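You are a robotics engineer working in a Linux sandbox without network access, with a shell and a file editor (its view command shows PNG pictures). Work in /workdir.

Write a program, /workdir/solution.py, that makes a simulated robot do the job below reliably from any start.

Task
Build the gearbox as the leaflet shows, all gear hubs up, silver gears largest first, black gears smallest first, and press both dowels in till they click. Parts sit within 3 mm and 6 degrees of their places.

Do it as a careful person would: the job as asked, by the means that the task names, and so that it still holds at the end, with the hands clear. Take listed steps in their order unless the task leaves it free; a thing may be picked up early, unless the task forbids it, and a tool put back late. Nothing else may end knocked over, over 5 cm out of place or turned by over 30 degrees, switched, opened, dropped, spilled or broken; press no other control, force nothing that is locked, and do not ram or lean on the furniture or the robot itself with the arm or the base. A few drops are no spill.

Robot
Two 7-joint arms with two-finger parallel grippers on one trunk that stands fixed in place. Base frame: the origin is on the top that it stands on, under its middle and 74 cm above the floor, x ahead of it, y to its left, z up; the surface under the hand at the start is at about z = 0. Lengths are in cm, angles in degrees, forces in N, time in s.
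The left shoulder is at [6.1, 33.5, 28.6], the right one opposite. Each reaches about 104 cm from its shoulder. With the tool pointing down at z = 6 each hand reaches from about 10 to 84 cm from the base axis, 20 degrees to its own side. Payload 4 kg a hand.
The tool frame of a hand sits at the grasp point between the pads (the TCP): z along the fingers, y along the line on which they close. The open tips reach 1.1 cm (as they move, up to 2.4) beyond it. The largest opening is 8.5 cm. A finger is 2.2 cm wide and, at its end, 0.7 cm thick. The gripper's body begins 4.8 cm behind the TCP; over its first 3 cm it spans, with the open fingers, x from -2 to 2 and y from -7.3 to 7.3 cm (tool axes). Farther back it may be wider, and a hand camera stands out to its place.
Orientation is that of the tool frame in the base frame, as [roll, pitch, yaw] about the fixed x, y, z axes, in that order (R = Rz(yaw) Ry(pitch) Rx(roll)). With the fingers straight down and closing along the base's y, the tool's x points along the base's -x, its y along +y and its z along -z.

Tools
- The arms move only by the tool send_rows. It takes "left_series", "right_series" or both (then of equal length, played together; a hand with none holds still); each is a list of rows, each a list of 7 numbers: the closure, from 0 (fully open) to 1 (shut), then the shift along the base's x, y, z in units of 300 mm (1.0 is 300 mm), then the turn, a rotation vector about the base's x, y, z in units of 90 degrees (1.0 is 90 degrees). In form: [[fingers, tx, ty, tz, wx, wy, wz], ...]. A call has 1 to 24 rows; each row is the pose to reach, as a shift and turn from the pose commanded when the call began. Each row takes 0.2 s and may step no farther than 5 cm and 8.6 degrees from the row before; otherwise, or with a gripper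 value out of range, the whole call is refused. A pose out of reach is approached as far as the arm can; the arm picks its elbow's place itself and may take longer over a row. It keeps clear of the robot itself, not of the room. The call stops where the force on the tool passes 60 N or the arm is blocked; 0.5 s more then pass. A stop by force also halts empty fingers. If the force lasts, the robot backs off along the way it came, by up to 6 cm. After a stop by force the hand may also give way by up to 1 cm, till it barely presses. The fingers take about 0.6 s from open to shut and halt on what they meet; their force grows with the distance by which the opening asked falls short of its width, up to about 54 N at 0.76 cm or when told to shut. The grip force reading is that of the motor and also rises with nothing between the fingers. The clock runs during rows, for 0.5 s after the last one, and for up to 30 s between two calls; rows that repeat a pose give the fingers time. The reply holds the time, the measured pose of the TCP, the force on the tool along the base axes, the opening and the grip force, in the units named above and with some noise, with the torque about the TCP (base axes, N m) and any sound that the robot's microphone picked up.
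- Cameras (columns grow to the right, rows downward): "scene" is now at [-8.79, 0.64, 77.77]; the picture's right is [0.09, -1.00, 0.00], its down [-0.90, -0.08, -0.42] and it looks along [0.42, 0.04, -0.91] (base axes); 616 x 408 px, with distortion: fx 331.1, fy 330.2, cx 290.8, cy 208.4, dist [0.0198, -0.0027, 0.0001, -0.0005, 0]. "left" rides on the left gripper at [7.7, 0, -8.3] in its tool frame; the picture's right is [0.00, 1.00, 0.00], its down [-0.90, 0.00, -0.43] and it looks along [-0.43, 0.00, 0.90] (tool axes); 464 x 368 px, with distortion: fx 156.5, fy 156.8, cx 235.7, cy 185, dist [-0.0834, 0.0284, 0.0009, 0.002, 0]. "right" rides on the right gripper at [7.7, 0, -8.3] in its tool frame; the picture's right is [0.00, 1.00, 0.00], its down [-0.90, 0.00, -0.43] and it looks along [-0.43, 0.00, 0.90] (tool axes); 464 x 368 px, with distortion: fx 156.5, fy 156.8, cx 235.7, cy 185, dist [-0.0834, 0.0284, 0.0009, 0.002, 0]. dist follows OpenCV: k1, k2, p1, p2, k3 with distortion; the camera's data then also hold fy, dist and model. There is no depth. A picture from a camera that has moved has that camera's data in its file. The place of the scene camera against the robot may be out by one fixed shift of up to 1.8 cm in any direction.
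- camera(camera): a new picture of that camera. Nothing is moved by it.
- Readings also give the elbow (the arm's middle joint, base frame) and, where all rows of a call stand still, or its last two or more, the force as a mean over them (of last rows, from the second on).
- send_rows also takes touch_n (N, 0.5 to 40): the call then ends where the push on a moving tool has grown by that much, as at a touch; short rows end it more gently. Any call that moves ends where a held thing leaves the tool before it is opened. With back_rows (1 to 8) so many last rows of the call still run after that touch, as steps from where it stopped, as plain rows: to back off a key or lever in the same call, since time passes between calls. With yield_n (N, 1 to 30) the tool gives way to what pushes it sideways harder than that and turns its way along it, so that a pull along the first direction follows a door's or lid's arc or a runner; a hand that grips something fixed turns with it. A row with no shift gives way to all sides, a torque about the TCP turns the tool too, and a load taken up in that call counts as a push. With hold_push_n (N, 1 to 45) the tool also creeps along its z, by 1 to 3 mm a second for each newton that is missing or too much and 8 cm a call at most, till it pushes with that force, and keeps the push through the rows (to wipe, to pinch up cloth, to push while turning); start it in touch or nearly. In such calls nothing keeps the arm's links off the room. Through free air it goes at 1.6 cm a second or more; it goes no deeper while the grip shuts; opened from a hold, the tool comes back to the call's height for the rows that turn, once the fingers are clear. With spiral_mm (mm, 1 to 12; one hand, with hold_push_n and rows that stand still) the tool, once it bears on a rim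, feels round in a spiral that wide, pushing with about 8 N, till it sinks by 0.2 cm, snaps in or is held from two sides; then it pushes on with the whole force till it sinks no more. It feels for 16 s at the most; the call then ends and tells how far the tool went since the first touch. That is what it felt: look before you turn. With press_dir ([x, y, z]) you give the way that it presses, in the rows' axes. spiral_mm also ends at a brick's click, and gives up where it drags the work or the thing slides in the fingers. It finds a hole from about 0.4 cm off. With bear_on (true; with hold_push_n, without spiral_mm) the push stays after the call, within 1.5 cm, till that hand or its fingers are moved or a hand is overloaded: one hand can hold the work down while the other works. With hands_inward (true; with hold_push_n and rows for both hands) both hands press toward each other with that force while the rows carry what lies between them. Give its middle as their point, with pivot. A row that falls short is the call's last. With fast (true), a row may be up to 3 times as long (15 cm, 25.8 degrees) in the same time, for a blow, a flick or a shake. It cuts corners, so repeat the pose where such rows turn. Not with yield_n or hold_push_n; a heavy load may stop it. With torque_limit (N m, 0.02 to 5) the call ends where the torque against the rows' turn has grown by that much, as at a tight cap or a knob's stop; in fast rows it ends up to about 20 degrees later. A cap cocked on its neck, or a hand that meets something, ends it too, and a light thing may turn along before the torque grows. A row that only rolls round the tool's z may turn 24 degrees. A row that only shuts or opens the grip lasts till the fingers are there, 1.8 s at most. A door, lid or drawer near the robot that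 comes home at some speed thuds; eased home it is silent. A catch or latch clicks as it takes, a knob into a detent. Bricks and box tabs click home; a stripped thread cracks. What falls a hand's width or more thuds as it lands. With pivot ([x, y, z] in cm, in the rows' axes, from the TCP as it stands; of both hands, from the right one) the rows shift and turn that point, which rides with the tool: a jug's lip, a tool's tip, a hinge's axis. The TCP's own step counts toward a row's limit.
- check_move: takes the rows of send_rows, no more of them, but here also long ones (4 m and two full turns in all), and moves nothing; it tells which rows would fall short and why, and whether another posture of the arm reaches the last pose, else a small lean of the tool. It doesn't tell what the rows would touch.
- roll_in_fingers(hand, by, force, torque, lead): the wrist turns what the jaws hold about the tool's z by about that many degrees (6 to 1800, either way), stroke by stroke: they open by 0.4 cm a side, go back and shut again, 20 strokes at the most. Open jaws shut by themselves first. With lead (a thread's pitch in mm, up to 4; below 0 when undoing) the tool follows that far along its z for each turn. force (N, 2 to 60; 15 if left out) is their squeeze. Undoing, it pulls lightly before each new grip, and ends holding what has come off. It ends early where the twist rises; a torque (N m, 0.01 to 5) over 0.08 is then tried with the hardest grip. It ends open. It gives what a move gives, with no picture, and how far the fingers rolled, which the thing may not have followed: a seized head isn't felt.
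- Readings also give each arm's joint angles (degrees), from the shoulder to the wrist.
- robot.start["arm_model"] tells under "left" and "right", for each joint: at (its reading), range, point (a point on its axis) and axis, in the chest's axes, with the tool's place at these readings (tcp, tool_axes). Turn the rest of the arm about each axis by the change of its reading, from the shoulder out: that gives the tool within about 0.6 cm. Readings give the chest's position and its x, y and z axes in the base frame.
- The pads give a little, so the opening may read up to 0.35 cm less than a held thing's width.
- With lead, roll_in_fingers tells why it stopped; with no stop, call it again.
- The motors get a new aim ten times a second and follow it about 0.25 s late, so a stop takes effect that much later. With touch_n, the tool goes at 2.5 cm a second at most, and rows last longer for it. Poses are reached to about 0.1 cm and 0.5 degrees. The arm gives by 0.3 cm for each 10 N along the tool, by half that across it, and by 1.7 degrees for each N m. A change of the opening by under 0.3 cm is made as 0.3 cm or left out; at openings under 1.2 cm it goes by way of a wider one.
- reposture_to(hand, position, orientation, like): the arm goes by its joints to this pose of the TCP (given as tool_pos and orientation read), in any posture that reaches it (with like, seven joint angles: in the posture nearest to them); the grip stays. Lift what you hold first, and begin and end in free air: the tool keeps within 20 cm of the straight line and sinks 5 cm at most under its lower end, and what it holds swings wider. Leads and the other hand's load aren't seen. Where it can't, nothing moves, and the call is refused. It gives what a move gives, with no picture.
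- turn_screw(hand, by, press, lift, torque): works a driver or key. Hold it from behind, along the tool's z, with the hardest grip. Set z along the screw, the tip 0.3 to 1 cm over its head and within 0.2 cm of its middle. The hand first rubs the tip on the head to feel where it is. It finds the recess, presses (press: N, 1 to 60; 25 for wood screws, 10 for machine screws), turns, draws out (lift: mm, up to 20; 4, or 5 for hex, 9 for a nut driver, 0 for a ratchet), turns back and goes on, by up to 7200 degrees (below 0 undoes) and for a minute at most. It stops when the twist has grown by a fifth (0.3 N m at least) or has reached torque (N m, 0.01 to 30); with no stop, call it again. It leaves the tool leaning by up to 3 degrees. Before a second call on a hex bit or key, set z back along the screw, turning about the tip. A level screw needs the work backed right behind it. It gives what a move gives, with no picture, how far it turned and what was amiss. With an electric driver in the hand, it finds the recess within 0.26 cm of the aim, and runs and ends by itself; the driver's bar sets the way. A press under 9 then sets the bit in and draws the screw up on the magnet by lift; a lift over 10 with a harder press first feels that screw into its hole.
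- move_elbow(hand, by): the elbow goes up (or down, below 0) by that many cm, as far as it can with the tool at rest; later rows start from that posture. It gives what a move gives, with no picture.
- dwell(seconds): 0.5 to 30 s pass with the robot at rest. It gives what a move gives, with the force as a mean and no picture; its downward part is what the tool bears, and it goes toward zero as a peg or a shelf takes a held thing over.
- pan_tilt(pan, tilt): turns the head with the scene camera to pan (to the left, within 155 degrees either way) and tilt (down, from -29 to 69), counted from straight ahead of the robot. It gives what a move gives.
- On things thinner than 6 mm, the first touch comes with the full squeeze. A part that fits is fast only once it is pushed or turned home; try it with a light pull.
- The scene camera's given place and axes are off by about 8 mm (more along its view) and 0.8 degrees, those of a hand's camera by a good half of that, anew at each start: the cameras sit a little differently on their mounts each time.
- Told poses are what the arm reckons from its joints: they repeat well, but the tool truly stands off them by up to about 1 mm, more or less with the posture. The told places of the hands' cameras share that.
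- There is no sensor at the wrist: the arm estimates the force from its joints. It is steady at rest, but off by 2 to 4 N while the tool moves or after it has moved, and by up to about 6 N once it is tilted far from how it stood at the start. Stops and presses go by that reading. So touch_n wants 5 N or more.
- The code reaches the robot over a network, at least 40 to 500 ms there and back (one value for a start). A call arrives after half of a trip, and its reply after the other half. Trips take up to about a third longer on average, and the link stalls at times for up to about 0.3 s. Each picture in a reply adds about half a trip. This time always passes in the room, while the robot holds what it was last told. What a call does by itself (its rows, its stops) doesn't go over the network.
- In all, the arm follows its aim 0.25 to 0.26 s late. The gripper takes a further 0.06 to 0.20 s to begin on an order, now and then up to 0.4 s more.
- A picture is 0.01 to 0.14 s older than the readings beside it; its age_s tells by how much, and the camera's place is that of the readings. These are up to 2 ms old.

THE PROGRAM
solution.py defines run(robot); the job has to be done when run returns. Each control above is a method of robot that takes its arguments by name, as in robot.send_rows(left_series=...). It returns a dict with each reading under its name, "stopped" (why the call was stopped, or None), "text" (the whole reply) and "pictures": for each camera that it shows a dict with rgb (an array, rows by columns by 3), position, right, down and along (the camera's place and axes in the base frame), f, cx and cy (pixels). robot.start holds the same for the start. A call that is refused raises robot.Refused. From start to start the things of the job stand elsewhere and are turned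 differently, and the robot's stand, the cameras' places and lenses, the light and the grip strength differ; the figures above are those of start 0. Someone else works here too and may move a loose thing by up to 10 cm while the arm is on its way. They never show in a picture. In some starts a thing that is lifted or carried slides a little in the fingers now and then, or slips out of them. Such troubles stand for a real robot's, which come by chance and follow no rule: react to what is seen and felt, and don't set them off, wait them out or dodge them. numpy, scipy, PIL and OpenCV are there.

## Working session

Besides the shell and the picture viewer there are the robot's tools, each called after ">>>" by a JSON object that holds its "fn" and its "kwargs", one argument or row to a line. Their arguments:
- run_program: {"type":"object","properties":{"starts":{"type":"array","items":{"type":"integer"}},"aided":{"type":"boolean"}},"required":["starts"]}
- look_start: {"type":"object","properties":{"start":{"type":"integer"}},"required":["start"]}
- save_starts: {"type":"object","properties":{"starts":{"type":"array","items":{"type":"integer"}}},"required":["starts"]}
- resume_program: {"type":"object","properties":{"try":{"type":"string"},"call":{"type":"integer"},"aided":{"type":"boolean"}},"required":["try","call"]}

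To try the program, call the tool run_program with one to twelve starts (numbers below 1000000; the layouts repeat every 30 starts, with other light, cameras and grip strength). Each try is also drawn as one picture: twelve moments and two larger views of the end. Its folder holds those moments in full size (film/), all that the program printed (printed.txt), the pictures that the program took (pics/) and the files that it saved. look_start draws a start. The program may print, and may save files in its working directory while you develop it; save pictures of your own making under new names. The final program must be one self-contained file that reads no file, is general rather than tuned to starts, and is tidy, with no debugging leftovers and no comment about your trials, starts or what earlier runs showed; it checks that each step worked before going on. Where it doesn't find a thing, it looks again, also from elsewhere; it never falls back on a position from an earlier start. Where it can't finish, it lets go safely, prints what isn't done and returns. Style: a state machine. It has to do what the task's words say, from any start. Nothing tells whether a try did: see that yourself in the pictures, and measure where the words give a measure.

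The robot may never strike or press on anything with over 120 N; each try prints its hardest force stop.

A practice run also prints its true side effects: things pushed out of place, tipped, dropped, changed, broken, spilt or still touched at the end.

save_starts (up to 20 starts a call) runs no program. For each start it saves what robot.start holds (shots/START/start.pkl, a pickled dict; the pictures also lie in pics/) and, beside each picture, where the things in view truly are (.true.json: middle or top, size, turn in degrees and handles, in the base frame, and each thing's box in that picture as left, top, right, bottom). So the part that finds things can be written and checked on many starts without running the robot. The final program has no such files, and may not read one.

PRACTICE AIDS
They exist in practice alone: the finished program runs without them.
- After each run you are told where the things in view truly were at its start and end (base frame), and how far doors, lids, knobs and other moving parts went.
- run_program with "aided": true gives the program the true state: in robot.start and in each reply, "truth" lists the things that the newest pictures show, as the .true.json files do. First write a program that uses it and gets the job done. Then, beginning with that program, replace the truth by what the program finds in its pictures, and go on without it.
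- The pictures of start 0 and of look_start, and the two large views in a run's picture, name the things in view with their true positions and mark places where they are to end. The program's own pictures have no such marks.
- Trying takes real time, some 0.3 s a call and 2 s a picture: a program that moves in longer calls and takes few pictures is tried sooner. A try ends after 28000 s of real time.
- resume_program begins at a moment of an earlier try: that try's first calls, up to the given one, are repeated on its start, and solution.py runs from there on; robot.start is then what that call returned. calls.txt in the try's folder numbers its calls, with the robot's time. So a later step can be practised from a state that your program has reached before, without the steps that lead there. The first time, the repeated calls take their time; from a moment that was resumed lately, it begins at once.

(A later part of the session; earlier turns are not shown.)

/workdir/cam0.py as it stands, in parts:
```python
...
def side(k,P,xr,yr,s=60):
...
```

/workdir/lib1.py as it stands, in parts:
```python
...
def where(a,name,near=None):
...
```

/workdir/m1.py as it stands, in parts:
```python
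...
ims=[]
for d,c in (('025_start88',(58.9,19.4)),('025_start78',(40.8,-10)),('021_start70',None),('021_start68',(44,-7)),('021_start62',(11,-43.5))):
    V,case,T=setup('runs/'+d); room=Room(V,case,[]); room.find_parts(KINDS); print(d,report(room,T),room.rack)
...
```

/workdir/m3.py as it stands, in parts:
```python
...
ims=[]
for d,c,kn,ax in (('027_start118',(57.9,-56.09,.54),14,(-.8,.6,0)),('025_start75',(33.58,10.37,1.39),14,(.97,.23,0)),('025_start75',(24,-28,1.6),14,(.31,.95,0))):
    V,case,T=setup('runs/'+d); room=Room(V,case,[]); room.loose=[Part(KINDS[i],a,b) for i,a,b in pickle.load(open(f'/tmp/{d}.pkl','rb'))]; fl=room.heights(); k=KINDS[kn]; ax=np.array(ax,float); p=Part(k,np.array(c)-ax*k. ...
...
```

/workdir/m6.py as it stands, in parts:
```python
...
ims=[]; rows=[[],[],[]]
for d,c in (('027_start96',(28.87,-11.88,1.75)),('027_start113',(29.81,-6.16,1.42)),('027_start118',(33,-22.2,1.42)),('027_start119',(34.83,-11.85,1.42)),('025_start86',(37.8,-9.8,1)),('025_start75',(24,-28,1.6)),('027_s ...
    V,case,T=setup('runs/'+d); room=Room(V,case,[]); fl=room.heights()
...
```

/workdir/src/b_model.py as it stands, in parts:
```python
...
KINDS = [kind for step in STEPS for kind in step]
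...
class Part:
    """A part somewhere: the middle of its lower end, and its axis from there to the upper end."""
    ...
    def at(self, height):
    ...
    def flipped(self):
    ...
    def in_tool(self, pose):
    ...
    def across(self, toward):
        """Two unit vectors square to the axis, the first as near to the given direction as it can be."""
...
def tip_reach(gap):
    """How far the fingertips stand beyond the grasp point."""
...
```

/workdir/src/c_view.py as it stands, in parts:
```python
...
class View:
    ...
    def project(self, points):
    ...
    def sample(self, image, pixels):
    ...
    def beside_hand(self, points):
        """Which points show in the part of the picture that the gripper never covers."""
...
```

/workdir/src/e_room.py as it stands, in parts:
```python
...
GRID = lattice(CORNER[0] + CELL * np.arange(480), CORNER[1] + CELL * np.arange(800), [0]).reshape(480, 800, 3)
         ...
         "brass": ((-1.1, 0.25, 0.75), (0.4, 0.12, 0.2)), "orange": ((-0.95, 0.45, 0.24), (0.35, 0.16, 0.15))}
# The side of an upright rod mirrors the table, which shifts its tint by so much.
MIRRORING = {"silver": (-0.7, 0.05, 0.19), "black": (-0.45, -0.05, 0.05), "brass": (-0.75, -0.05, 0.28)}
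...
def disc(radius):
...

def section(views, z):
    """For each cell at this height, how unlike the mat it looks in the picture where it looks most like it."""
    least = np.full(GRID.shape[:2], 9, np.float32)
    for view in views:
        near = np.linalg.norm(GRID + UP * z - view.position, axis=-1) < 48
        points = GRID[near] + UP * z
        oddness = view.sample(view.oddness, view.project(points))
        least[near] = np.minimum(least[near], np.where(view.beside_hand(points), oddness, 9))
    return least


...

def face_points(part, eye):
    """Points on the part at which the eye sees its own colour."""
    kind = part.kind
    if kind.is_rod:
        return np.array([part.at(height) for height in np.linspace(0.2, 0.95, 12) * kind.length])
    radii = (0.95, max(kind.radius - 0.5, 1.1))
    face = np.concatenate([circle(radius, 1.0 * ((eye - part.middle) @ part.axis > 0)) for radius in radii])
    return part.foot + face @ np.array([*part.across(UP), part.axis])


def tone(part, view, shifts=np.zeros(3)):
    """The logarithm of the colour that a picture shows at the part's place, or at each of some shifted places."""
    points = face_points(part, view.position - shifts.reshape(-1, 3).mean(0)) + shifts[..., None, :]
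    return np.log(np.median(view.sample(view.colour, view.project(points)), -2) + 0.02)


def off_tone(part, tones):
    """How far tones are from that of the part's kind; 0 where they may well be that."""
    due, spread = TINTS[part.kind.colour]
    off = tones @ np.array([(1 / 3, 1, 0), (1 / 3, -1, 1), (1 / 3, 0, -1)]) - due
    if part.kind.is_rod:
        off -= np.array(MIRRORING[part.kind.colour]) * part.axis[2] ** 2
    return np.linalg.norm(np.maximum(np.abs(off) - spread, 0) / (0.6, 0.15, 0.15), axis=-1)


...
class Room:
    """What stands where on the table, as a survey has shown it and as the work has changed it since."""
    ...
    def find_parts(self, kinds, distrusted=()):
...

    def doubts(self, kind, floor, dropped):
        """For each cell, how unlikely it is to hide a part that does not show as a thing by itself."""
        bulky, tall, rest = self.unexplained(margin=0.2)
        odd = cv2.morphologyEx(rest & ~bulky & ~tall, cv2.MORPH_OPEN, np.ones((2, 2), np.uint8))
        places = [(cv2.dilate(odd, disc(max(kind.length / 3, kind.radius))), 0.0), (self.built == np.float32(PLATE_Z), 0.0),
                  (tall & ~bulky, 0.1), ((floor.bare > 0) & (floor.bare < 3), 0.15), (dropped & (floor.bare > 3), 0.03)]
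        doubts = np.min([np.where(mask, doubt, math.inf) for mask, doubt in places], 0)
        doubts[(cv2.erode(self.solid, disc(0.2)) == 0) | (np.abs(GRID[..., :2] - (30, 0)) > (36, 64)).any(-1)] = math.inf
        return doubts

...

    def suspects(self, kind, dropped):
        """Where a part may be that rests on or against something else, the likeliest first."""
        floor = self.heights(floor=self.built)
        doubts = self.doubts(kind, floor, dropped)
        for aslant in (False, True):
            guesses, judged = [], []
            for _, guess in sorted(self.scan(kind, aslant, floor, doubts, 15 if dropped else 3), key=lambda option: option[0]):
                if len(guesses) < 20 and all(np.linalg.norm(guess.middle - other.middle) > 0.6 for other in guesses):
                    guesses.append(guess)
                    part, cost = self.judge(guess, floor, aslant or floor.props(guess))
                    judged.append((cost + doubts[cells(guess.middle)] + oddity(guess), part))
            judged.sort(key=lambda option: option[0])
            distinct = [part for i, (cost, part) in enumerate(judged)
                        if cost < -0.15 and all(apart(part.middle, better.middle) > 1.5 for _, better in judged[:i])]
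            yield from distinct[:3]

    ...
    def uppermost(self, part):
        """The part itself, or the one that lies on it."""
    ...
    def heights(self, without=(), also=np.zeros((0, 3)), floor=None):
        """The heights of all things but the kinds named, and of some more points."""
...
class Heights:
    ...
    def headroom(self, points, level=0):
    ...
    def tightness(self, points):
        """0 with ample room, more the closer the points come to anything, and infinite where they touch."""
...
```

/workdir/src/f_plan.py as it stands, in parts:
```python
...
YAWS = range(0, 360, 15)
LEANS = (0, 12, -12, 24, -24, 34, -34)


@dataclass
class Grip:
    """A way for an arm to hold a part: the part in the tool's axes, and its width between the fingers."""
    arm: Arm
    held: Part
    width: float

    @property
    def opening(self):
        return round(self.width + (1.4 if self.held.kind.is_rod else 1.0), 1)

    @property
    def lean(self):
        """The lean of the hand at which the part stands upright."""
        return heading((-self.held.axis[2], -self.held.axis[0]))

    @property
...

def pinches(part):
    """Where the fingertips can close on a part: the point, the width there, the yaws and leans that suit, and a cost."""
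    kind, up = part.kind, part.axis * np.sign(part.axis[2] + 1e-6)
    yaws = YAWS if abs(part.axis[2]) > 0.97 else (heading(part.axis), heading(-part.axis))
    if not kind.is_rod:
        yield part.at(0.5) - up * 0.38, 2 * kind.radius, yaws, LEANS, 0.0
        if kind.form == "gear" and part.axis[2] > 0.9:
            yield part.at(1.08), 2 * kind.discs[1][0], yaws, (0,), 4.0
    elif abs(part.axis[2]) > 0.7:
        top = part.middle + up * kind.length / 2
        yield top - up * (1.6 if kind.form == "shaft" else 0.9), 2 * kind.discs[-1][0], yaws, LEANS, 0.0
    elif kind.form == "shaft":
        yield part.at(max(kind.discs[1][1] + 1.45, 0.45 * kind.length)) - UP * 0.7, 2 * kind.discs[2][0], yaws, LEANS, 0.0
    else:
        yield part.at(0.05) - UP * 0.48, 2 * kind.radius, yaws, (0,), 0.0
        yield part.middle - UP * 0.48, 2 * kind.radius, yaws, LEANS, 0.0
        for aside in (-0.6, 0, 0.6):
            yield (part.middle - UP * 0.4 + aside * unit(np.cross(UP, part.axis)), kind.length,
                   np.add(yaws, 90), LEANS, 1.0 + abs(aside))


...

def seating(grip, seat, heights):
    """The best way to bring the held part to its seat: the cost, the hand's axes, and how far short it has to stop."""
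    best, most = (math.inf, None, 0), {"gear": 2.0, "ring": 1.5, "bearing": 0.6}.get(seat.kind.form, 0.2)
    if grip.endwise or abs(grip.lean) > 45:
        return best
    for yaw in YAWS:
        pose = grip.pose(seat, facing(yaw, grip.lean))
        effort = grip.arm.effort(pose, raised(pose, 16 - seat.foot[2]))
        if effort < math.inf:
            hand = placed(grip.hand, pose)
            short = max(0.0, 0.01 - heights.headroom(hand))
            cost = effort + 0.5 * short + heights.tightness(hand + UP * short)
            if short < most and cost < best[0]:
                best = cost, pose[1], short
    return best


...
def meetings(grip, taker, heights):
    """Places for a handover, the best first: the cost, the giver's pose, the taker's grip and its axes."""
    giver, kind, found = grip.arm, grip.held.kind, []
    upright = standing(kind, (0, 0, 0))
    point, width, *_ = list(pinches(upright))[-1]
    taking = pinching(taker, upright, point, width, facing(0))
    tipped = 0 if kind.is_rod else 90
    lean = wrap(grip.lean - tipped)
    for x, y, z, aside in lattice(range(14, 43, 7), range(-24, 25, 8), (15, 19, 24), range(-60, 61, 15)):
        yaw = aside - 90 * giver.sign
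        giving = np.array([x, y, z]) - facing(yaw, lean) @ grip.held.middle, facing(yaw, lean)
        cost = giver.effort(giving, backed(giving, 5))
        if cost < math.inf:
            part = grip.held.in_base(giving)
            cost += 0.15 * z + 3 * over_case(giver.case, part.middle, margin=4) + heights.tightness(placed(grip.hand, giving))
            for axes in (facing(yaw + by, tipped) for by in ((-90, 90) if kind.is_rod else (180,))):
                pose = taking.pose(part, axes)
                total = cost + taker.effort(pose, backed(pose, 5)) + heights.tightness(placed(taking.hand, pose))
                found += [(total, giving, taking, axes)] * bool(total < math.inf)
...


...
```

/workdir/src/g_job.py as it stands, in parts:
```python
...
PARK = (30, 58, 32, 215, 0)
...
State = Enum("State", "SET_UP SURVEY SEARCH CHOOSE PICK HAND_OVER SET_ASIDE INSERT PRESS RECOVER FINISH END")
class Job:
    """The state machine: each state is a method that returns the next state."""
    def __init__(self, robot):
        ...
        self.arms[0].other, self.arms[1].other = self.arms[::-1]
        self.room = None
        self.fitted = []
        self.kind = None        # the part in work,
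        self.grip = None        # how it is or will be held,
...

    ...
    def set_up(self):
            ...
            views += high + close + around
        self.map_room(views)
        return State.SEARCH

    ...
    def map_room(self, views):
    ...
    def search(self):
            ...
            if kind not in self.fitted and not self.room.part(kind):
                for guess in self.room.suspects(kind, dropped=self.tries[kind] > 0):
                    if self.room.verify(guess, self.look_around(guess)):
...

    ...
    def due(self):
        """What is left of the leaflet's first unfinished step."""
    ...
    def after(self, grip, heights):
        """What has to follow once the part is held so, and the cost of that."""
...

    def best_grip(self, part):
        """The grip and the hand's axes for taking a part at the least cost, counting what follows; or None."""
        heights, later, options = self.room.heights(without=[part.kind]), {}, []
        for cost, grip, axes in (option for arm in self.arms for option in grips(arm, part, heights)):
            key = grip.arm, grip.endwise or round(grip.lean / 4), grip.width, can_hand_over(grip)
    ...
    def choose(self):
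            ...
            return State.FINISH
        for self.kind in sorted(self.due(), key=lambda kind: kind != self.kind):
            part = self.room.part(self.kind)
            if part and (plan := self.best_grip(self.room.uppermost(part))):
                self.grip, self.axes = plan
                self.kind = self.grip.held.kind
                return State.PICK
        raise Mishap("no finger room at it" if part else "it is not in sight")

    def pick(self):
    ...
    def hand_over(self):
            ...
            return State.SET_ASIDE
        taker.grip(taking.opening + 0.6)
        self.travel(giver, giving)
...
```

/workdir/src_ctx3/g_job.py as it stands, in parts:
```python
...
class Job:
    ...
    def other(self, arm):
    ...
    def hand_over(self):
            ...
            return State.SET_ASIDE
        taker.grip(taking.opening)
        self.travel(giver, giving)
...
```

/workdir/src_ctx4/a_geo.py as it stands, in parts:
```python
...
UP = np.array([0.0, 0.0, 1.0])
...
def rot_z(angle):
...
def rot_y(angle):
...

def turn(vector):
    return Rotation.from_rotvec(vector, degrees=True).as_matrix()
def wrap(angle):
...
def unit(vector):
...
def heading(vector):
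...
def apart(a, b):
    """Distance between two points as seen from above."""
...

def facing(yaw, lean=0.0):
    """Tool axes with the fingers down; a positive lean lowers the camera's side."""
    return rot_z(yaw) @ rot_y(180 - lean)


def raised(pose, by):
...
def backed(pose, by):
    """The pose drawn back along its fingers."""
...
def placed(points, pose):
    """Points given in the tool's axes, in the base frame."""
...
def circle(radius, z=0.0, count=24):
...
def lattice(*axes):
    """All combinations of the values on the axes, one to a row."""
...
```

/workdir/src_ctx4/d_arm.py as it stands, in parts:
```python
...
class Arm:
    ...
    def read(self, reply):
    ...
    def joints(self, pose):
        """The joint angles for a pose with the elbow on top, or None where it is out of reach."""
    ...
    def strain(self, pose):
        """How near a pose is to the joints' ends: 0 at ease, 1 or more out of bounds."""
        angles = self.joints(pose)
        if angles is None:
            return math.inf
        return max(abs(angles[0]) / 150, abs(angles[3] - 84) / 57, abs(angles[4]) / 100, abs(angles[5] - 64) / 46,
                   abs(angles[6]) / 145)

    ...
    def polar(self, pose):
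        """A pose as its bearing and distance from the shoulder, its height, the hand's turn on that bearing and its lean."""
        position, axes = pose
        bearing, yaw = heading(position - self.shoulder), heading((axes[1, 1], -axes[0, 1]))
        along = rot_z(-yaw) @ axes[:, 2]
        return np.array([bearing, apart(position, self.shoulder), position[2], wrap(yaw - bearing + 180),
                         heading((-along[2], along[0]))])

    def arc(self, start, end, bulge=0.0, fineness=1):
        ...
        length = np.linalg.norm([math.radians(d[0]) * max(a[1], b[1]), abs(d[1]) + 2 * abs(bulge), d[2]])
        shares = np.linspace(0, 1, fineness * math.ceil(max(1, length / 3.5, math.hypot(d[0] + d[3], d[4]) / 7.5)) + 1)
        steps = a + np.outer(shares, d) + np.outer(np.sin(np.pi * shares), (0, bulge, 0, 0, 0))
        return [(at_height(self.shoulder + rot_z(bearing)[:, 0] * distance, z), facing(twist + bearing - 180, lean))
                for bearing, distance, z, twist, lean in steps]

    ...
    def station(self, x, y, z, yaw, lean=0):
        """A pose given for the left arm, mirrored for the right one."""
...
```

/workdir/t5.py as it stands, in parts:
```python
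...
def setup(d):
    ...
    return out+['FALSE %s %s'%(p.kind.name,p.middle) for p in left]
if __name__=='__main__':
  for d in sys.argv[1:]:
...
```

View /workdir/v/a.png

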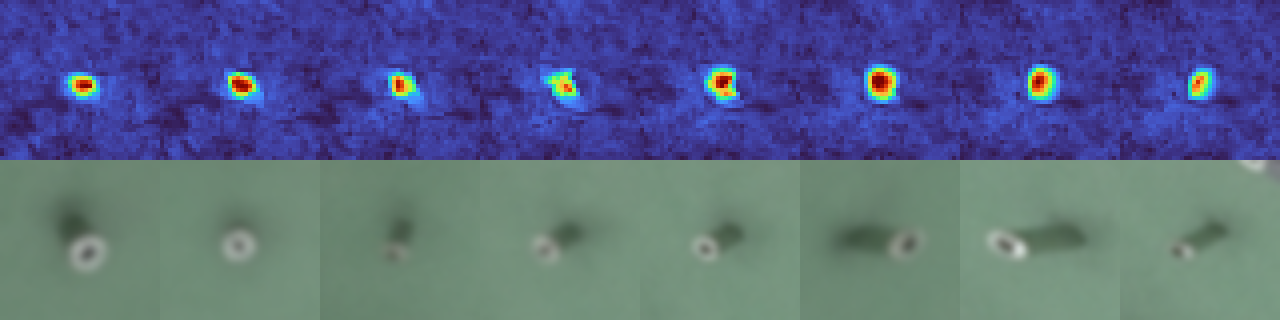

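```bash
cd /workdir; python - <<'E'
s=open('src/a_geo.py').read()
s=s.replace('''def facing(yaw, lean=0.0):
    """Tool axes with the fingers down; a positive lean lowers the camera's side."""
    return rot_z(yaw) @ rot_y(180 - lean)
''','''def facing(yaw, lean=0.0, roll=0.0):
    """Tool axes with the fingers down; a positive lean lowers the camera's side, and a roll raises one finger."""
    return rot_z(yaw) @ rot_x(roll) @ rot_y(180 - lean)
''').replace('''def turn(vector):''','''def rot_x(angle):
    c, s = math.cos(math.radians(angle)), math.sin(math.radians(angle))
    return np.array([[1.0, 0, 0], [0, c, -s], [0, s, c]])


def turn(vector):''')
open('src/a_geo.py','w').write(s)

s=open('src/d_arm.py').read()
s=s.replace('''        """A pose as its bearing and distance from the shoulder, its height, the hand's turn on that bearing and its lean."""''','''        """A pose as its bearing and distance from the shoulder, its height, and the hand's turn, lean and roll there."""''')
s=s.replace('''        along = rot_z(-yaw) @ axes[:, 2]
        return np.array([bearing, apart(position, self.shoulder), position[2], wrap(yaw - bearing + 180),
                         heading((-along[2], along[0]))])''','''        roll = math.degrees(math.asin(axes[2, 1]))
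        along = rot_x(-roll) @ rot_z(-yaw) @ axes[:, 2]
        return np.array([bearing, apart(position, self.shoulder), position[2], wrap(yaw - bearing + 180),
                         heading((-along[2], along[0])), roll])''')
s=s.replace("math.hypot(d[0] + d[3], d[4]) / 7.5","math.hypot(d[0] + d[3], d[4], d[5]) / 7.5").replace("(0, bulge, 0, 0, 0))","(0, bulge, 0, 0, 0, 0))")
s=s.replace('''facing(twist + bearing - 180, lean))
                for bearing, distance, z, twist, lean in steps]''','''facing(twist + bearing - 180, lean, roll))
                for bearing, distance, z, twist, lean, roll in steps]''')
s=s.replace('''        """How near a pose is to the joints' ends: 0 at ease, 1 or more out of bounds."""
        angles = self.joints(pose)
        if angles is None:
            return math.inf
        return max(abs(angles[0]) / 150, abs(angles[3] - 84) / 57, abs(angles[4]) / 100, abs(angles[5] - 64) / 46,
                   abs(angles[6]) / 145)''','''        """How near a pose is to the joints' ends or to the other shoulder: 0 at ease, 1 or more out of bounds."""
        angles = self.joints(pose)
        if angles is None:
            return math.inf
        room = min(apart(point, self.other.shoulder) for point in (pose[0], backed(pose, 25)[0]))
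        return max(abs(angles[0]) / 150, abs(angles[3] - 84) / 57, abs(angles[4]) / 100, abs(angles[5] - 64) / 46,
                   abs(angles[6]) / 145, 20 / room)''')
open('src/d_arm.py','w').write(s)

s=open('src/e_room.py').read()
a=s.index('def face_points('); b=s.index('def tone(')
s=s[:a]+'''def face_points(part, eye):
    """Points on the part at which the eye sees its own colour."""
    kind = part.kind
    if kind.form == "shaft" or kind.form == "dowel" and abs(part.axis[2]) < 0.8:
        return np.array([part.at(height) for height in np.linspace(0.2, 0.95, 12) * kind.length])
    radii = (0.48,) if kind.is_rod else (0.95, max(kind.radius - 0.5, 1.1))
    face = np.concatenate([circle(radius, kind.discs[0][1] * ((eye - part.middle) @ part.axis > 0)) for radius in radii])
    return part.foot + face @ np.array([*part.across(UP), part.axis])


'''+s[b:]
s=s.replace('''    if part.kind.is_rod:
        off -= np.array(MIRRORING''','''    if part.kind.form == "shaft":
        off -= np.array(MIRRORING''').replace("The side of an upright rod mirrors","The side of an upright shaft mirrors")
s=s.replace('''def section(views, z):
    """For each cell at this height, how unlike the mat it looks in the picture where it looks most like it."""
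    least = np.full(GRID.shape[:2], 9, np.float32)
    for view in views:
        near = np.linalg.norm(GRID + UP * z - view.position, axis=-1) < 48
        points = GRID[near] + UP * z
        oddness = view.sample(view.oddness, view.project(points))
        least[near] = np.minimum(least[near], np.where(view.beside_hand(points), oddness, 9))
    return least
''','''def section(views, z, images=None):
    """For each cell at this height, the least that any picture shows there: of unlikeness to the mat, or of the images."""
    least = np.full(GRID.shape[:2], 9, np.float32)
    for view, image in zip(views, images or [view.oddness for view in views]):
        near = np.linalg.norm(GRID + UP * z - view.position, axis=-1) < 48
        points = GRID[near] + UP * z
        values = view.sample(image, view.project(points))
        least[near] = np.minimum(least[near], np.where(view.beside_hand(points), values, 9))
    return least


def changes(views, earlier):
    """The cells at the height of the case over which something has come since the earlier pictures."""
    pairs = [(view, old) for view in views for old in earlier
             if np.linalg.norm(view.position - old.position) < 0.3 and np.abs(view.axes - old.axes).max() < 0.01]
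    images = []
    for view, old in pairs:
        new, before = (np.log(each.colour + 0.05) for each in (view, old))
        beyond = np.maximum(new - cv2.dilate(before, np.ones((3, 3))), cv2.erode(before, np.ones((3, 3))) - new)
        images.append(cv2.dilate(cv2.blur(beyond.max(2), (3, 3)), np.ones((5, 5))))
    return np.any([section([view for view, _ in pairs], z, images) > 0.08 for z in (3.5, 4.5, 5.5, 6.5)], 0)
''')
s=s.replace("def doubts(self, kind, floor, dropped):","def doubts(self, kind, floor, earlier):")
s=s.replace('''((floor.bare > 0) & (floor.bare < 3), 0.15), (dropped & (floor.bare > 3), 0.03)]
''','''((floor.bare > 0) & (floor.bare < 3), 0.15)]
        if earlier:
            changed = cv2.dilate((changes(self.views, earlier) & (self.built > 3)).astype(np.uint8), disc(kind.radius - 0.4))
            places += [(changed & (floor.bare == self.built), 0.0), (changed, 0.1)]
''')
s=s.replace('''    def suspects(self, kind, dropped):
        """Where a part may be that rests on or against something else, the likeliest first."""''','''    def suspects(self, kind, earlier=()):
        """Where a part may be that rests on or against something else; with earlier pictures, also in the case."""''')
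s=s.replace("self.doubts(kind, floor, dropped)","self.doubts(kind, floor, earlier)").replace("15 if dropped else 3","15 if earlier else 3")
open('src/e_room.py','w').write(s)

s=open('src/f_plan.py').read()
a=s.index('@dataclass\nclass Grip'); b=s.index('    @property\n    def lean(')
s=s[:a]+'''@dataclass
class Grip:
    """A way for an arm to hold a part: the part in the tool's axes, its width, and the opening for coming at it."""
    arm: Arm
    held: Part
    width: float
    opening: float

'''+s[b:]
a=s.index('def pinches('); b=s.index('def seating(')
s=s[:a]+'''def pinches(part, cramped=False):
    """Where the fingertips can close on a part: the point, the width there, the yaws, leans and rolls that suit, and a cost."""
    kind, up = part.kind, part.axis * np.sign(part.axis[2] + 1e-6)
    yaws = YAWS if abs(part.axis[2]) > 0.97 else (heading(part.axis), heading(-part.axis))
    rolls = ROLLS if cramped else (0,)
    if not kind.is_rod:
        yield part.at(0.5) - up * 0.38, 2 * kind.radius, (yaws, LEANS, [0]), 0.0
        if kind.form == "gear" and part.axis[2] > 0.9:
            yield part.at(1.08), 2 * kind.discs[1][0], (yaws, [0], [0]), 4.0
    elif abs(part.axis[2]) > 0.7:
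        top = part.middle + up * kind.length / 2
        yield top - up * (1.6 if kind.form == "shaft" else 0.9), 2 * kind.discs[-1][0], (yaws, LEANS, [0]), 0.0
    elif kind.form == "shaft":
        for share in (0.45, 0.6, 0.3)[:1 + 2 * cramped]:
            yield (part.at(max(kind.discs[1][1] + 1.45, share * kind.length)) - UP * 0.7, 2 * kind.discs[2][0],
                   (yaws, LEANS, rolls), abs(share - 0.45) * 10)
    else:
        yield part.at(0.05) - UP * 0.48, 2 * kind.radius, (yaws, LEANS if cramped else [0], rolls), 0.0
        yield part.middle - UP * 0.48, 2 * kind.radius, (yaws, LEANS, rolls), 0.0
        for aside in (-0.6, 0, 0.6):
            yield (part.middle - UP * 0.4 + aside * unit(np.cross(UP, part.axis)), kind.length,
                   (np.add(yaws, 90), LEANS, [0]), 1.0 + abs(aside))


def pinching(arm, part, point, width, axes, play, sidelong=0.0):
    """The grip that has the fingertips at the point, and comes at it with so much play."""
    return Grip(arm, part.in_tool((point - axes @ (sidelong, 0, tip_reach(width)), axes)), width, round(width + play, 1))


def grips(arm, part, heights, cramped):
    """Every way in which the arm can take the part where it is: the cost, the grip and the hand's axes."""
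    on_end = abs(part.axis[2]) > 0.7
    ways = [part] + [part.flipped()] * part.kind.is_even
    play = 0.7 if cramped else 1.4 if part.kind.is_rod else 1.0
    for way in [max(ways, key=lambda way: way.axis[2])] if on_end else ways:
        for point, width, angles, cost in pinches(way, cramped):
            for yaw, lean, roll in lattice(*angles):
                axes = facing(yaw, lean, roll)
                sidelong = 0.0 if part.kind.is_rod and on_end else float(np.clip(lean / 40, -0.5, 0.5))
                grip = pinching(arm, way, point + (axes[:, 2] + UP) * 0.48 * (roll != 0) * (1, 1, 0), width, axes, play, sidelong)
                pose = grip.pose(way, axes)
                effort = arm.effort(pose, raised(pose, 6)) + 0.05 * max(-arm.sign * point[1], 0)
                if effort == math.inf:
                    continue
                hand = placed(grip.hand, pose)
                lift = max(0.0, 0.11 - heights.headroom(hand))
                if lift < 0.4:
                    grip.held = way.in_tool(raised(pose, lift))
                    yield cost + effort + (abs(lean) + abs(roll)) / 15 + 4 * lift + heights.tightness(hand + UP * lift), grip, axes


'''+s[b:]
s=s.replace("LEANS = (0, 12, -12, 24, -24, 34, -34)\n","LEANS = (0, 12, -12, 24, -24, 34, -34)\nROLLS = (0, 10, -10, 20, -20, 30, -30)\n")
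s=s.replace("taking = pinching(taker, upright, point, width, facing(0))","taking = pinching(taker, upright, point, width, facing(0), play=2.0)")
open('src/f_plan.py','w').write(s)

s=open('src/g_job.py').read()
s=s.replace("taker.grip(taking.opening + 0.6)","taker.grip(taking.opening)")
s=s.replace("def best_grip(self, part):","def best_grip(self, part, cramped):").replace("grips(arm, part, heights)):","grips(arm, part, heights, cramped)):")
s=s.replace('''        for self.kind in sorted(self.due(), key=lambda kind: kind != self.kind):
            part = self.room.part(self.kind)
            if part and (plan := self.best_grip(self.room.uppermost(part))):
                self.grip, self.axes = plan
                self.kind = self.grip.held.kind
                return State.PICK
''','''        for self.kind in sorted(self.due(), key=lambda kind: kind != self.kind):
            part = self.room.part(self.kind)
            for cramped in (False, True) if part else ():
                if plan := self.best_grip(self.room.uppermost(part), cramped):
                    self.grip, self.axes = plan
                    self.kind = self.grip.held.kind
                    return State.PICK
''')
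s=s.replace("self.room.suspects(kind, dropped=self.tries[kind] > 0)","self.room.suspects(kind, self.first_views * (self.tries[kind] > 0))")
s=s.replace('''        self.map_room(views)
''','''        self.first_views = views
        self.map_room(views)
''').replace('''        self.room = None
''','''        self.room = None
        self.first_views = []
''')
open('src/g_job.py','w').write(s)
E
cat > tp.py <<'E'
from t5 import *
class FR:
    class Refused(Exception): pass
def mkjob(V,case):
    R=FR(); R.start=dict(V[-1].state); J=Job(R); J.room=Room(V,case,J.fitted)
    for a in J.arms: a.case=case; a.aim=a.pose=a.station(*PARK); a.position,a.axes=a.pose
    return J
def show(J,part):
    for cramped in(False,True):
        t0=time.time(); plan=J.best_grip(part,cramped)
        if plan:
            g,ax=plan; h=J.room.heights(without=[part.kind]); po=g.arm.polar(g.pose(part,ax))
            return print('   cramped' if cramped else '   ',g.arm.side,'w',g.width,'yaw %.0f lean %.0f roll %.0f'%(wrap(po[3]+po[0]-180),po[4],po[5]),'held',g.held.middle,'tight %.1f'%h.tightness(placed(g.hand,g.pose(part,ax))),J.after(g,h),'%.0fs'%(time.time()-t0))
    print('    NONE')
if __name__=='__main__':
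  k=KINDS[15]
  for d,c,ax in (('027_start96',(28.87,-11.92,1.75),(.98,.08,-.2)),('027_start113',(29.81,-6.2,1.42),(.99,.13,0)),('027_start118',(33,-22.25,1.42),(1,-.06,0)),('027_start119',(34.83,-11.85,1.42),(1,.07,0)),('021_start64',(45,-33,.6),None),('021_start70',(42,-5,.6),None)):
    V,case,T=setup('runs/'+d); J=mkjob(V,case); J.room.find_parts(KINDS)
    if ax is None: p=min(J.room.loose,key=lambda p:apart(p.middle,c)); p=replace(p,kind=k)
    else: ax=unit(np.array(ax,float)); p=Part(k,np.array(c)-ax*1.2,ax)
    J.room.loose=[p]; J.fitted+=KINDS[:15]; print(d,p.middle); show(J,p)
E
python tp.py
```

```text
027_start96 [ 28.87 -11.92   1.75]
   cramped left w 1.2 yaw 5 lean 0 roll 10 held [-1.13 -0.08  2.43] tight 2.5 (6.0, <State.HAND_OVER: 6>) 0s
027_start113 [29.81 -6.2   1.42]
    NONE
027_start118 [ 33.   -22.25   1.42]
    NONE
027_start119 [ 34.83 -11.85   1.42]
    NONE
021_start64 [ 45.04 -33.02   0.6 ]
    NONE
021_start70 [42.25 -4.86  0.6 ]
    NONE
```

```bash
cd /workdir; ls; wc -l src/*.py; cat build.sh
```

```text
__pycache__
a.txt
b.txt
build.sh
cam0.py
dev.py
h.py
h2.py
h3.py
h4.py
h5.py
h6.py
lib0.py
lib1.py
log.sh
m1.py
m10.py
m11.py
m2.py
m2a.txt
m2b.txt
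m3.py
m4.py
m5.py
m6.py
m7.py
m8.py
m9.py
mv.sh
only_survey.py
pics
rec.py
runs
s1.py
shots
solution.py
src
src_ctx3
src_ctx4
start0
survey_t.py
t.py
t1.py
t2.py
t3.py
t4.py
t5.py
tab.py
tp.py
v
  102 src/a_geo.py
  239 src/b_model.py
  234 src/c_view.py
  174 src/d_arm.py
  396 src/e_room.py
  196 src/f_plan.py
  383 src/g_job.py
 1724 total
#!/bin/bash
cd /workdir; cat_src(){ for f in src/[a-g]_*.py; do python - "$f" <<'P'
import sys; print(open(sys.argv[1]).read().rstrip('\n')+'\n\n')
P
done; }
cat_src | python -c "import sys; print(sys.stdin.read().rstrip('\n'))" > solution.py
if [ "$1" != final ]; then cat "$@" rec.py >> solution.py; fi
python -m py_compile solution.py && wc -l solution.py
```

```bash
cd /workdir; cat src/a_geo.py src/b_model.py
```

```text
"""Builds the gearbox: shafts, gears, ratchet and bearings in the leaflet's order, then the two dowels.

Lengths are in cm, angles in degrees and forces in N; places are in the robot's base frame.
"""
import math
from collections import Counter
from dataclasses import dataclass, replace
from enum import Enum
from functools import lru_cache

import cv2
import numpy as np
from scipy.optimize import least_squares, linear_sum_assignment
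from scipy.spatial.transform import Rotation

UP = np.array([0.0, 0.0, 1.0])


# ---------------------------------------------------------------- geometry

def rot_z(angle):
    c, s = math.cos(math.radians(angle)), math.sin(math.radians(angle))
    return np.array([[c, -s, 0], [s, c, 0], [0, 0, 1.0]])


def rot_y(angle):
    c, s = math.cos(math.radians(angle)), math.sin(math.radians(angle))
    return np.array([[c, 0, s], [0, 1.0, 0], [-s, 0, c]])


def rot_x(angle):
    c, s = math.cos(math.radians(angle)), math.sin(math.radians(angle))
    return np.array([[1.0, 0, 0], [0, c, -s], [0, s, c]])


def turn(vector):
    return Rotation.from_rotvec(vector, degrees=True).as_matrix()


def wrap(angle):
    return (angle + 180) % 360 - 180


def unit(vector):
    return vector / np.maximum(np.linalg.norm(vector, axis=-1, keepdims=True), 1e-9)


def heading(vector):
    return math.degrees(math.atan2(vector[1], vector[0]))


def at_height(point, z):
    return np.array([point[0], point[1], z], float)


def apart(a, b):
    """Distance between two points as seen from above."""
    return math.hypot(a[0] - b[0], a[1] - b[1])


def facing(yaw, lean=0.0, roll=0.0):
    """Tool axes with the fingers down; a positive lean lowers the camera's side, and a roll raises one finger."""
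    return rot_z(yaw) @ rot_x(roll) @ rot_y(180 - lean)


def raised(pose, by):
    return pose[0] + UP * by, pose[1]


def backed(pose, by):
    """The pose drawn back along its fingers."""
    return pose[0] - pose[1][:, 2] * by, pose[1]


def placed(points, pose):
    """Points given in the tool's axes, in the base frame."""
    return pose[0] + points @ pose[1].T


def circle(radius, z=0.0, count=24):
    a = np.linspace(0, 2 * np.pi, count, endpoint=False)
    return np.stack([radius * np.cos(a), radius * np.sin(a), np.full(count, z)], -1)


def lattice(*axes):
    """All combinations of the values on the axes, one to a row."""
    return np.stack(np.meshgrid(*axes, indexing="ij"), -1).reshape(-1, len(axes)).astype(float)


@dataclass
class Frame:
    """A place on the table and a turn about the vertical."""
    origin: np.ndarray
    yaw: float

    def to_base(self, points):
        return self.origin + np.asarray(points, float) @ rot_z(self.yaw).T

    def to_local(self, points):
        return (np.asarray(points, float) - self.origin) @ rot_z(self.yaw)


# ---------------------------------------------------------------- the gearbox

# The case's frame has its origin under the layshaft's seat and its y toward the crank.
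SEAT_Z, RIM_Z, BOSS_Z, PLATE_Z = 4.2, 5.2, 6.2, 0.85
PLACES = {"kick": (-1.632, -4.46), "lay": (0.0, 0.0), "main": (0.0, 4.2),
          "near boss": (-5.083, 7.943), "far boss": (2.751, -5.288)}
CRANK = (0.402, 12.591)
LUGS = [(-5.931, 0.006), (-2.581, -8.491), (5.956, 1.769), (5.953, 8.123), (3.484, 17.16), (-4.046, 15.849)]
RIM = [(-5.3, 0), (-5.2, -4.5), (-4.7, -6.1), (-3.5, -7.4), (-1.1, -7.95), (0.5, -7.2), (4.7, -2.8), (5.3, -1.3),
       (5.35, 13), (4.9, 14.8), (3.4, 16.6), (0.3, 17.5), (-2.6, 16.4), (-4.1, 14.3), (-4.55, 12.5)]
PLATE = [(-6.95, -10.05), (6.85, -10.05), (6.85, 19.7), (-6.95, 19.7)]
BOLTS = [(x, y) for x in (-5.95, 5.95) for y in (-9.1, 18.8)]
# Round marks on the case: the middle, a radius where it gets darker outward and one where it gets brighter.
MARKS = ([((*PLACES[name], SEAT_Z), 0.877, 1.244) for name in ("kick", "lay", "main")]
         + [((*CRANK, 3.8), 1.64, 2.224)]
         + [((*PLACES[name], BOSS_Z), 1.04, 0.668) for name in ("near boss", "far boss")]
         + [((*lug, RIM_Z), 0.683, 0.301) for lug in LUGS])
RACK_SIZE = (21.0, 5.2, 2.6)


@dataclass(frozen=True)
class Kind:
    """A part as a stack of discs, each a radius and the height of its top, and where it belongs."""
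    name: str
    form: str
    colour: str
    discs: tuple
    bore: float
    place: str
    seated: float

    @property
    def length(self):
        return self.discs[-1][1]

    @property
    def radius(self):
        return max(radius for radius, _ in self.discs)

    @property
    def is_rod(self):
        return self.form in ("shaft", "dowel")

    @property
    def is_even(self):
        """Whether its two ends are alike."""
        return len(self.discs) == 1

    @property
    def lying_slope(self):
        """The rise of its axis when it lies on its side; a shaft rests on its collar and its upper end."""
        radius, top = max(self.discs)
        return math.degrees(math.atan2(self.discs[-1][0] - radius, self.length - top))

    @property
    def entry(self):
        """The height at which its lower end meets what takes it."""
        if self.is_rod:
            return SEAT_Z if self.form == "shaft" else BOSS_Z
        return next(shaft.seated + shaft.length for shaft in STEPS[0] if shaft.place == self.place)

    def radius_at(self, heights):
        radii, tops = zip(*self.discs)
        return np.append(radii, 0)[np.searchsorted(tops, heights)] * (np.asarray(heights) >= 0)


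def shaft(name, colour, collar, shoulder, length, place):
    return Kind(name, "shaft", colour, ((0.58, 1.9), collar, (0.7, shoulder), (0.58, length)), 0, place, 2.33)


def gear(name, colour, diameter, place, seated):
    return Kind(name, "gear", colour, ((diameter / 2, 1.0), (1.125, 1.6)), 0.73, place, seated)


def bearing(place):
    return Kind("sealed bearing", "bearing", "orange", ((1.6, 1.0),), 0.62, place, 10.9)


def dowel(place):
    return Kind("hollow dowel", "dowel", "silver", ((0.6, 2.4),), 0.38, place, 5.2)


# The leaflet's steps 2 to 8; within a step the order is free.
STEPS = [
    [shaft("short kick spindle", "brass", (1.05, 2.15), 5.1, 7.5, "kick"),
     shaft("silver layshaft", "silver", (1.05, 2.15), 8.57, 10.5, "lay"),
     shaft("black mainshaft", "black", (1.3, 3.75), 8.57, 11.9, "main")],
    [gear("kick pinion", "brass", 3.7, "kick", 4.5), gear("largest silver gear", "silver", 5.6, "lay", 4.5)],
    [Kind("kick ratchet", "ring", "black", ((1.4, 1.0),), 0.73, "kick", 6.1),
     gear("small black gear", "black", 3.3, "main", 6.1), gear("large silver gear", "silver", 4.9, "lay", 6.1)],
    [gear("medium black gear", "black", 4.0, "main", 7.7), gear("medium silver gear", "silver", 4.2, "lay", 7.7)],
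    [gear("large black gear", "black", 4.7, "main", 9.3), gear("small silver gear", "silver", 3.5, "lay", 9.3)],
    [bearing("main"), bearing("lay")],
    [dowel("near boss"), dowel("far boss")],
]
KINDS = [kind for step in STEPS for kind in step]


@dataclass(eq=False)
class Part:
    """A part somewhere: the middle of its lower end, and its axis from there to the upper end."""
    kind: Kind
    foot: np.ndarray
    axis: np.ndarray

    def at(self, height):
        return self.foot + self.axis * height

    @property
    def middle(self):
        return self.at(self.kind.length / 2)

    def moved(self, shift, rotation=np.eye(3)):
        """The part shifted, and turned about its middle."""
        axis = rotation @ self.axis
        return Part(self.kind, self.middle + shift - axis * self.kind.length / 2, axis)

    def flipped(self):
        return Part(self.kind, self.at(self.kind.length), -self.axis)

    def in_tool(self, pose):
        return Part(self.kind, (self.foot - pose[0]) @ pose[1], self.axis @ pose[1])

    def in_base(self, pose):
        return Part(self.kind, placed(self.foot, pose), pose[1] @ self.axis)

    def across(self, toward):
        """Two unit vectors square to the axis, the first as near to the given direction as it can be."""
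        toward = toward + np.array([1e-4, 2e-4, 0])
        first = unit(toward - self.axis * (toward @ self.axis))
        return first, np.cross(self.axis, first)

    def skin(self, spacing=0.3):
        """Points all over its outside."""
        frame, bottom, points = np.array([*self.across(UP), self.axis]), 0.0, []
        for radius, top in self.kind.discs:
            count = math.ceil(2 * math.pi * radius / spacing)
            points += [circle(radius, z, count) for z in np.linspace(bottom, top, math.ceil((top - bottom) / spacing) + 1)]
            points += [circle(r, z, count) for r in np.arange(0, radius, spacing) for z in (bottom, top)]
            bottom = top
        return self.foot + np.concatenate(points) @ frame

    def hides(self, points, eye):
        """Which points it hides from the eye."""
        depths = np.r_[0.12:1:0.12, 1:self.kind.length + 2 * self.kind.radius:0.25]
        ray = points[..., None, :] + unit(eye - points)[..., None, :] * depths[:, None] - self.foot
        height = ray @ self.axis
        off = np.linalg.norm(ray - height[..., None] * self.axis, axis=-1)
        return ((off < self.kind.radius_at(height) - 0.03) & (off >= self.kind.bore)).any(-1)

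    def pattern(self, eye):
        """How the eye sees it, as short lines of five points each: its edges, and lines across a lying rod's plain back."""
        near, aside = self.across(eye - self.middle)
        kind, edges, plain, bottom = self.kind, [], [], 0.0
        distance, spread = (eye - self.middle) @ near, np.linspace(-0.4, 0.4, 5)

        def on_skin(radius, angle, height):
            angle, height = (np.broadcast_to(value, 5)[:, None] for value in (angle, height))
            return self.foot + radius * (np.cos(angle) * near + np.sin(angle) * aside) + height * self.axis

        def ring(radius, height):
            count = 12 if radius > 1.2 else 8 if radius > 0.65 else 6
            return [on_skin(radius, (k + spread) * 2 * np.pi / count, height) for k in range(count)]

        for radius, top in kind.discs if kind.is_rod else kind.discs[:1]:
            edges += ring(radius, bottom) + ring(radius, top)
            if distance > 2 * radius and top - bottom > 0.8:
                count, graze = math.ceil((top - bottom) / 1.3), math.acos(radius / distance)
                edges += [on_skin(radius, side * graze, bottom + (k + 0.5 + spread) * (top - bottom) / count)
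                          for k in range(count) for side in (-1, 1)]
            if radius < 1 and abs(self.axis[2]) < 0.7 and distance > 0.7 * np.linalg.norm(eye - self.middle):
                plain += [on_skin(radius, math.atan2(aside[2], near[2]) / 2 + spread, height)
                          for height in np.arange(bottom + 0.5, top - 0.45, 0.35)]
            bottom = top
        upper_end = kind.length * ((eye - self.middle) @ self.axis > 0)
        for radius in (kind.bore,) * (kind.bore > 0) + (0.9, 1.3) * (kind.form == "bearing"):
            edges += ring(radius, upper_end)
        lines, is_edge = np.array(edges + plain), np.arange(len(edges + plain)) < len(edges)
        showing = ~self.hides(lines, eye).any(1)
        return lines[showing], is_edge[showing]


def standing(kind, point, up=1):
    """The part on end at a point of whatever bears it."""
    return Part(kind, np.array(point, float) + UP * kind.length * (up < 0), UP * up)


def lying(kind, middle, direction):
    """The part on its side on the table."""
    radius, top = max(kind.discs)
    axis = (rot_z(direction) @ rot_y(-kind.lying_slope))[:, 0]
    middle = at_height(middle, radius + axis[2] * (kind.length / 2 - top))
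    return Part(kind, middle - axis * kind.length / 2, axis)


def at_rest(part):
    """How a part that is let go so comes to lie on the table."""
    if part.kind.is_rod and abs(part.axis[2]) < 0.7:
        return lying(part.kind, part.middle, heading(part.axis))
    return standing(part.kind, at_height(part.middle, 0), np.sign(part.axis[2]))


# ---------------------------------------------------------------- the gripper's shape

WIDEST = 8.53
PALM = 4.8


def tip_reach(gap):
    """How far the fingertips stand beyond the grasp point."""
    return float(np.interp(gap, [0, 1.25, 2.93, 4.24, 5.52, 6.85, WIDEST], [2.45, 2.47, 2.40, 2.26, 2.03, 1.73, 1.12]))


def hand_prisms(gap):
    """Pads, links and palm in the tool's axes: each an anticlockwise outline in y and z, and its half width in x."""
    inner, tip = gap / 2, tip_reach(gap)
    pad = [(inner, tip), (inner, tip - 3.9), (inner + 1.3, tip - 3.9), (inner + 1.3, tip - 0.7), (inner + 0.7, tip)]
    link = [(inner + 0.1, tip - 3.9), (0.9, -8), (4, -10), (5.8 + gap * 0.18, -7.4), (inner + 2.9, tip - 4.3)]
    palm = [(-2, -PALM), (-4.3, -7), (-4.3, -10), (4.3, -10), (4.3, -7), (2, -PALM)]
    fingers = [(np.array(pad), 1.1), (np.array(link), 1.9)]
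    return fingers + [(outline[::-1] * (-1, 1), width) for outline, width in fingers] + [(np.array(palm), 2.0)]


@lru_cache(None)
def hand_points(gap):
    """Points on the outside of the gripper, its camera and the wrist, in the tool's axes."""
    points = []
    for corners, half_width in hand_prisms(gap):
        for a, b in zip(corners, np.roll(corners, -1, 0)):
            line = np.linspace(a, b, math.ceil(np.linalg.norm(b - a) / 0.7), endpoint=False)
            points += [np.c_[np.full(len(line), x), line] for x in np.linspace(-half_width, half_width, 5)]
    points += [circle(3.8, z, 24) for z in np.arange(-10, -20, -1.5)] + [circle(4.7, z, 16) for z in range(-20, -36, -3)]
    points.append(lattice([6.2, 7, 7.9, 8.8, 9.6], [-1.5, -0.75, 0, 0.75, 1.5], [-8.1, -11.5]))
    points.append(lattice([4.2, 5.2], [-0.5, 0.5], [-10.3]))
    points.append(lattice([4, 6, 8.4], np.linspace(-4.6, 4.6, 9), [-13.2, -17.5]))
    points.append(lattice([-5.2], [-2, 0, 2], [-8.5, -12]))
    return np.concatenate(points)
```

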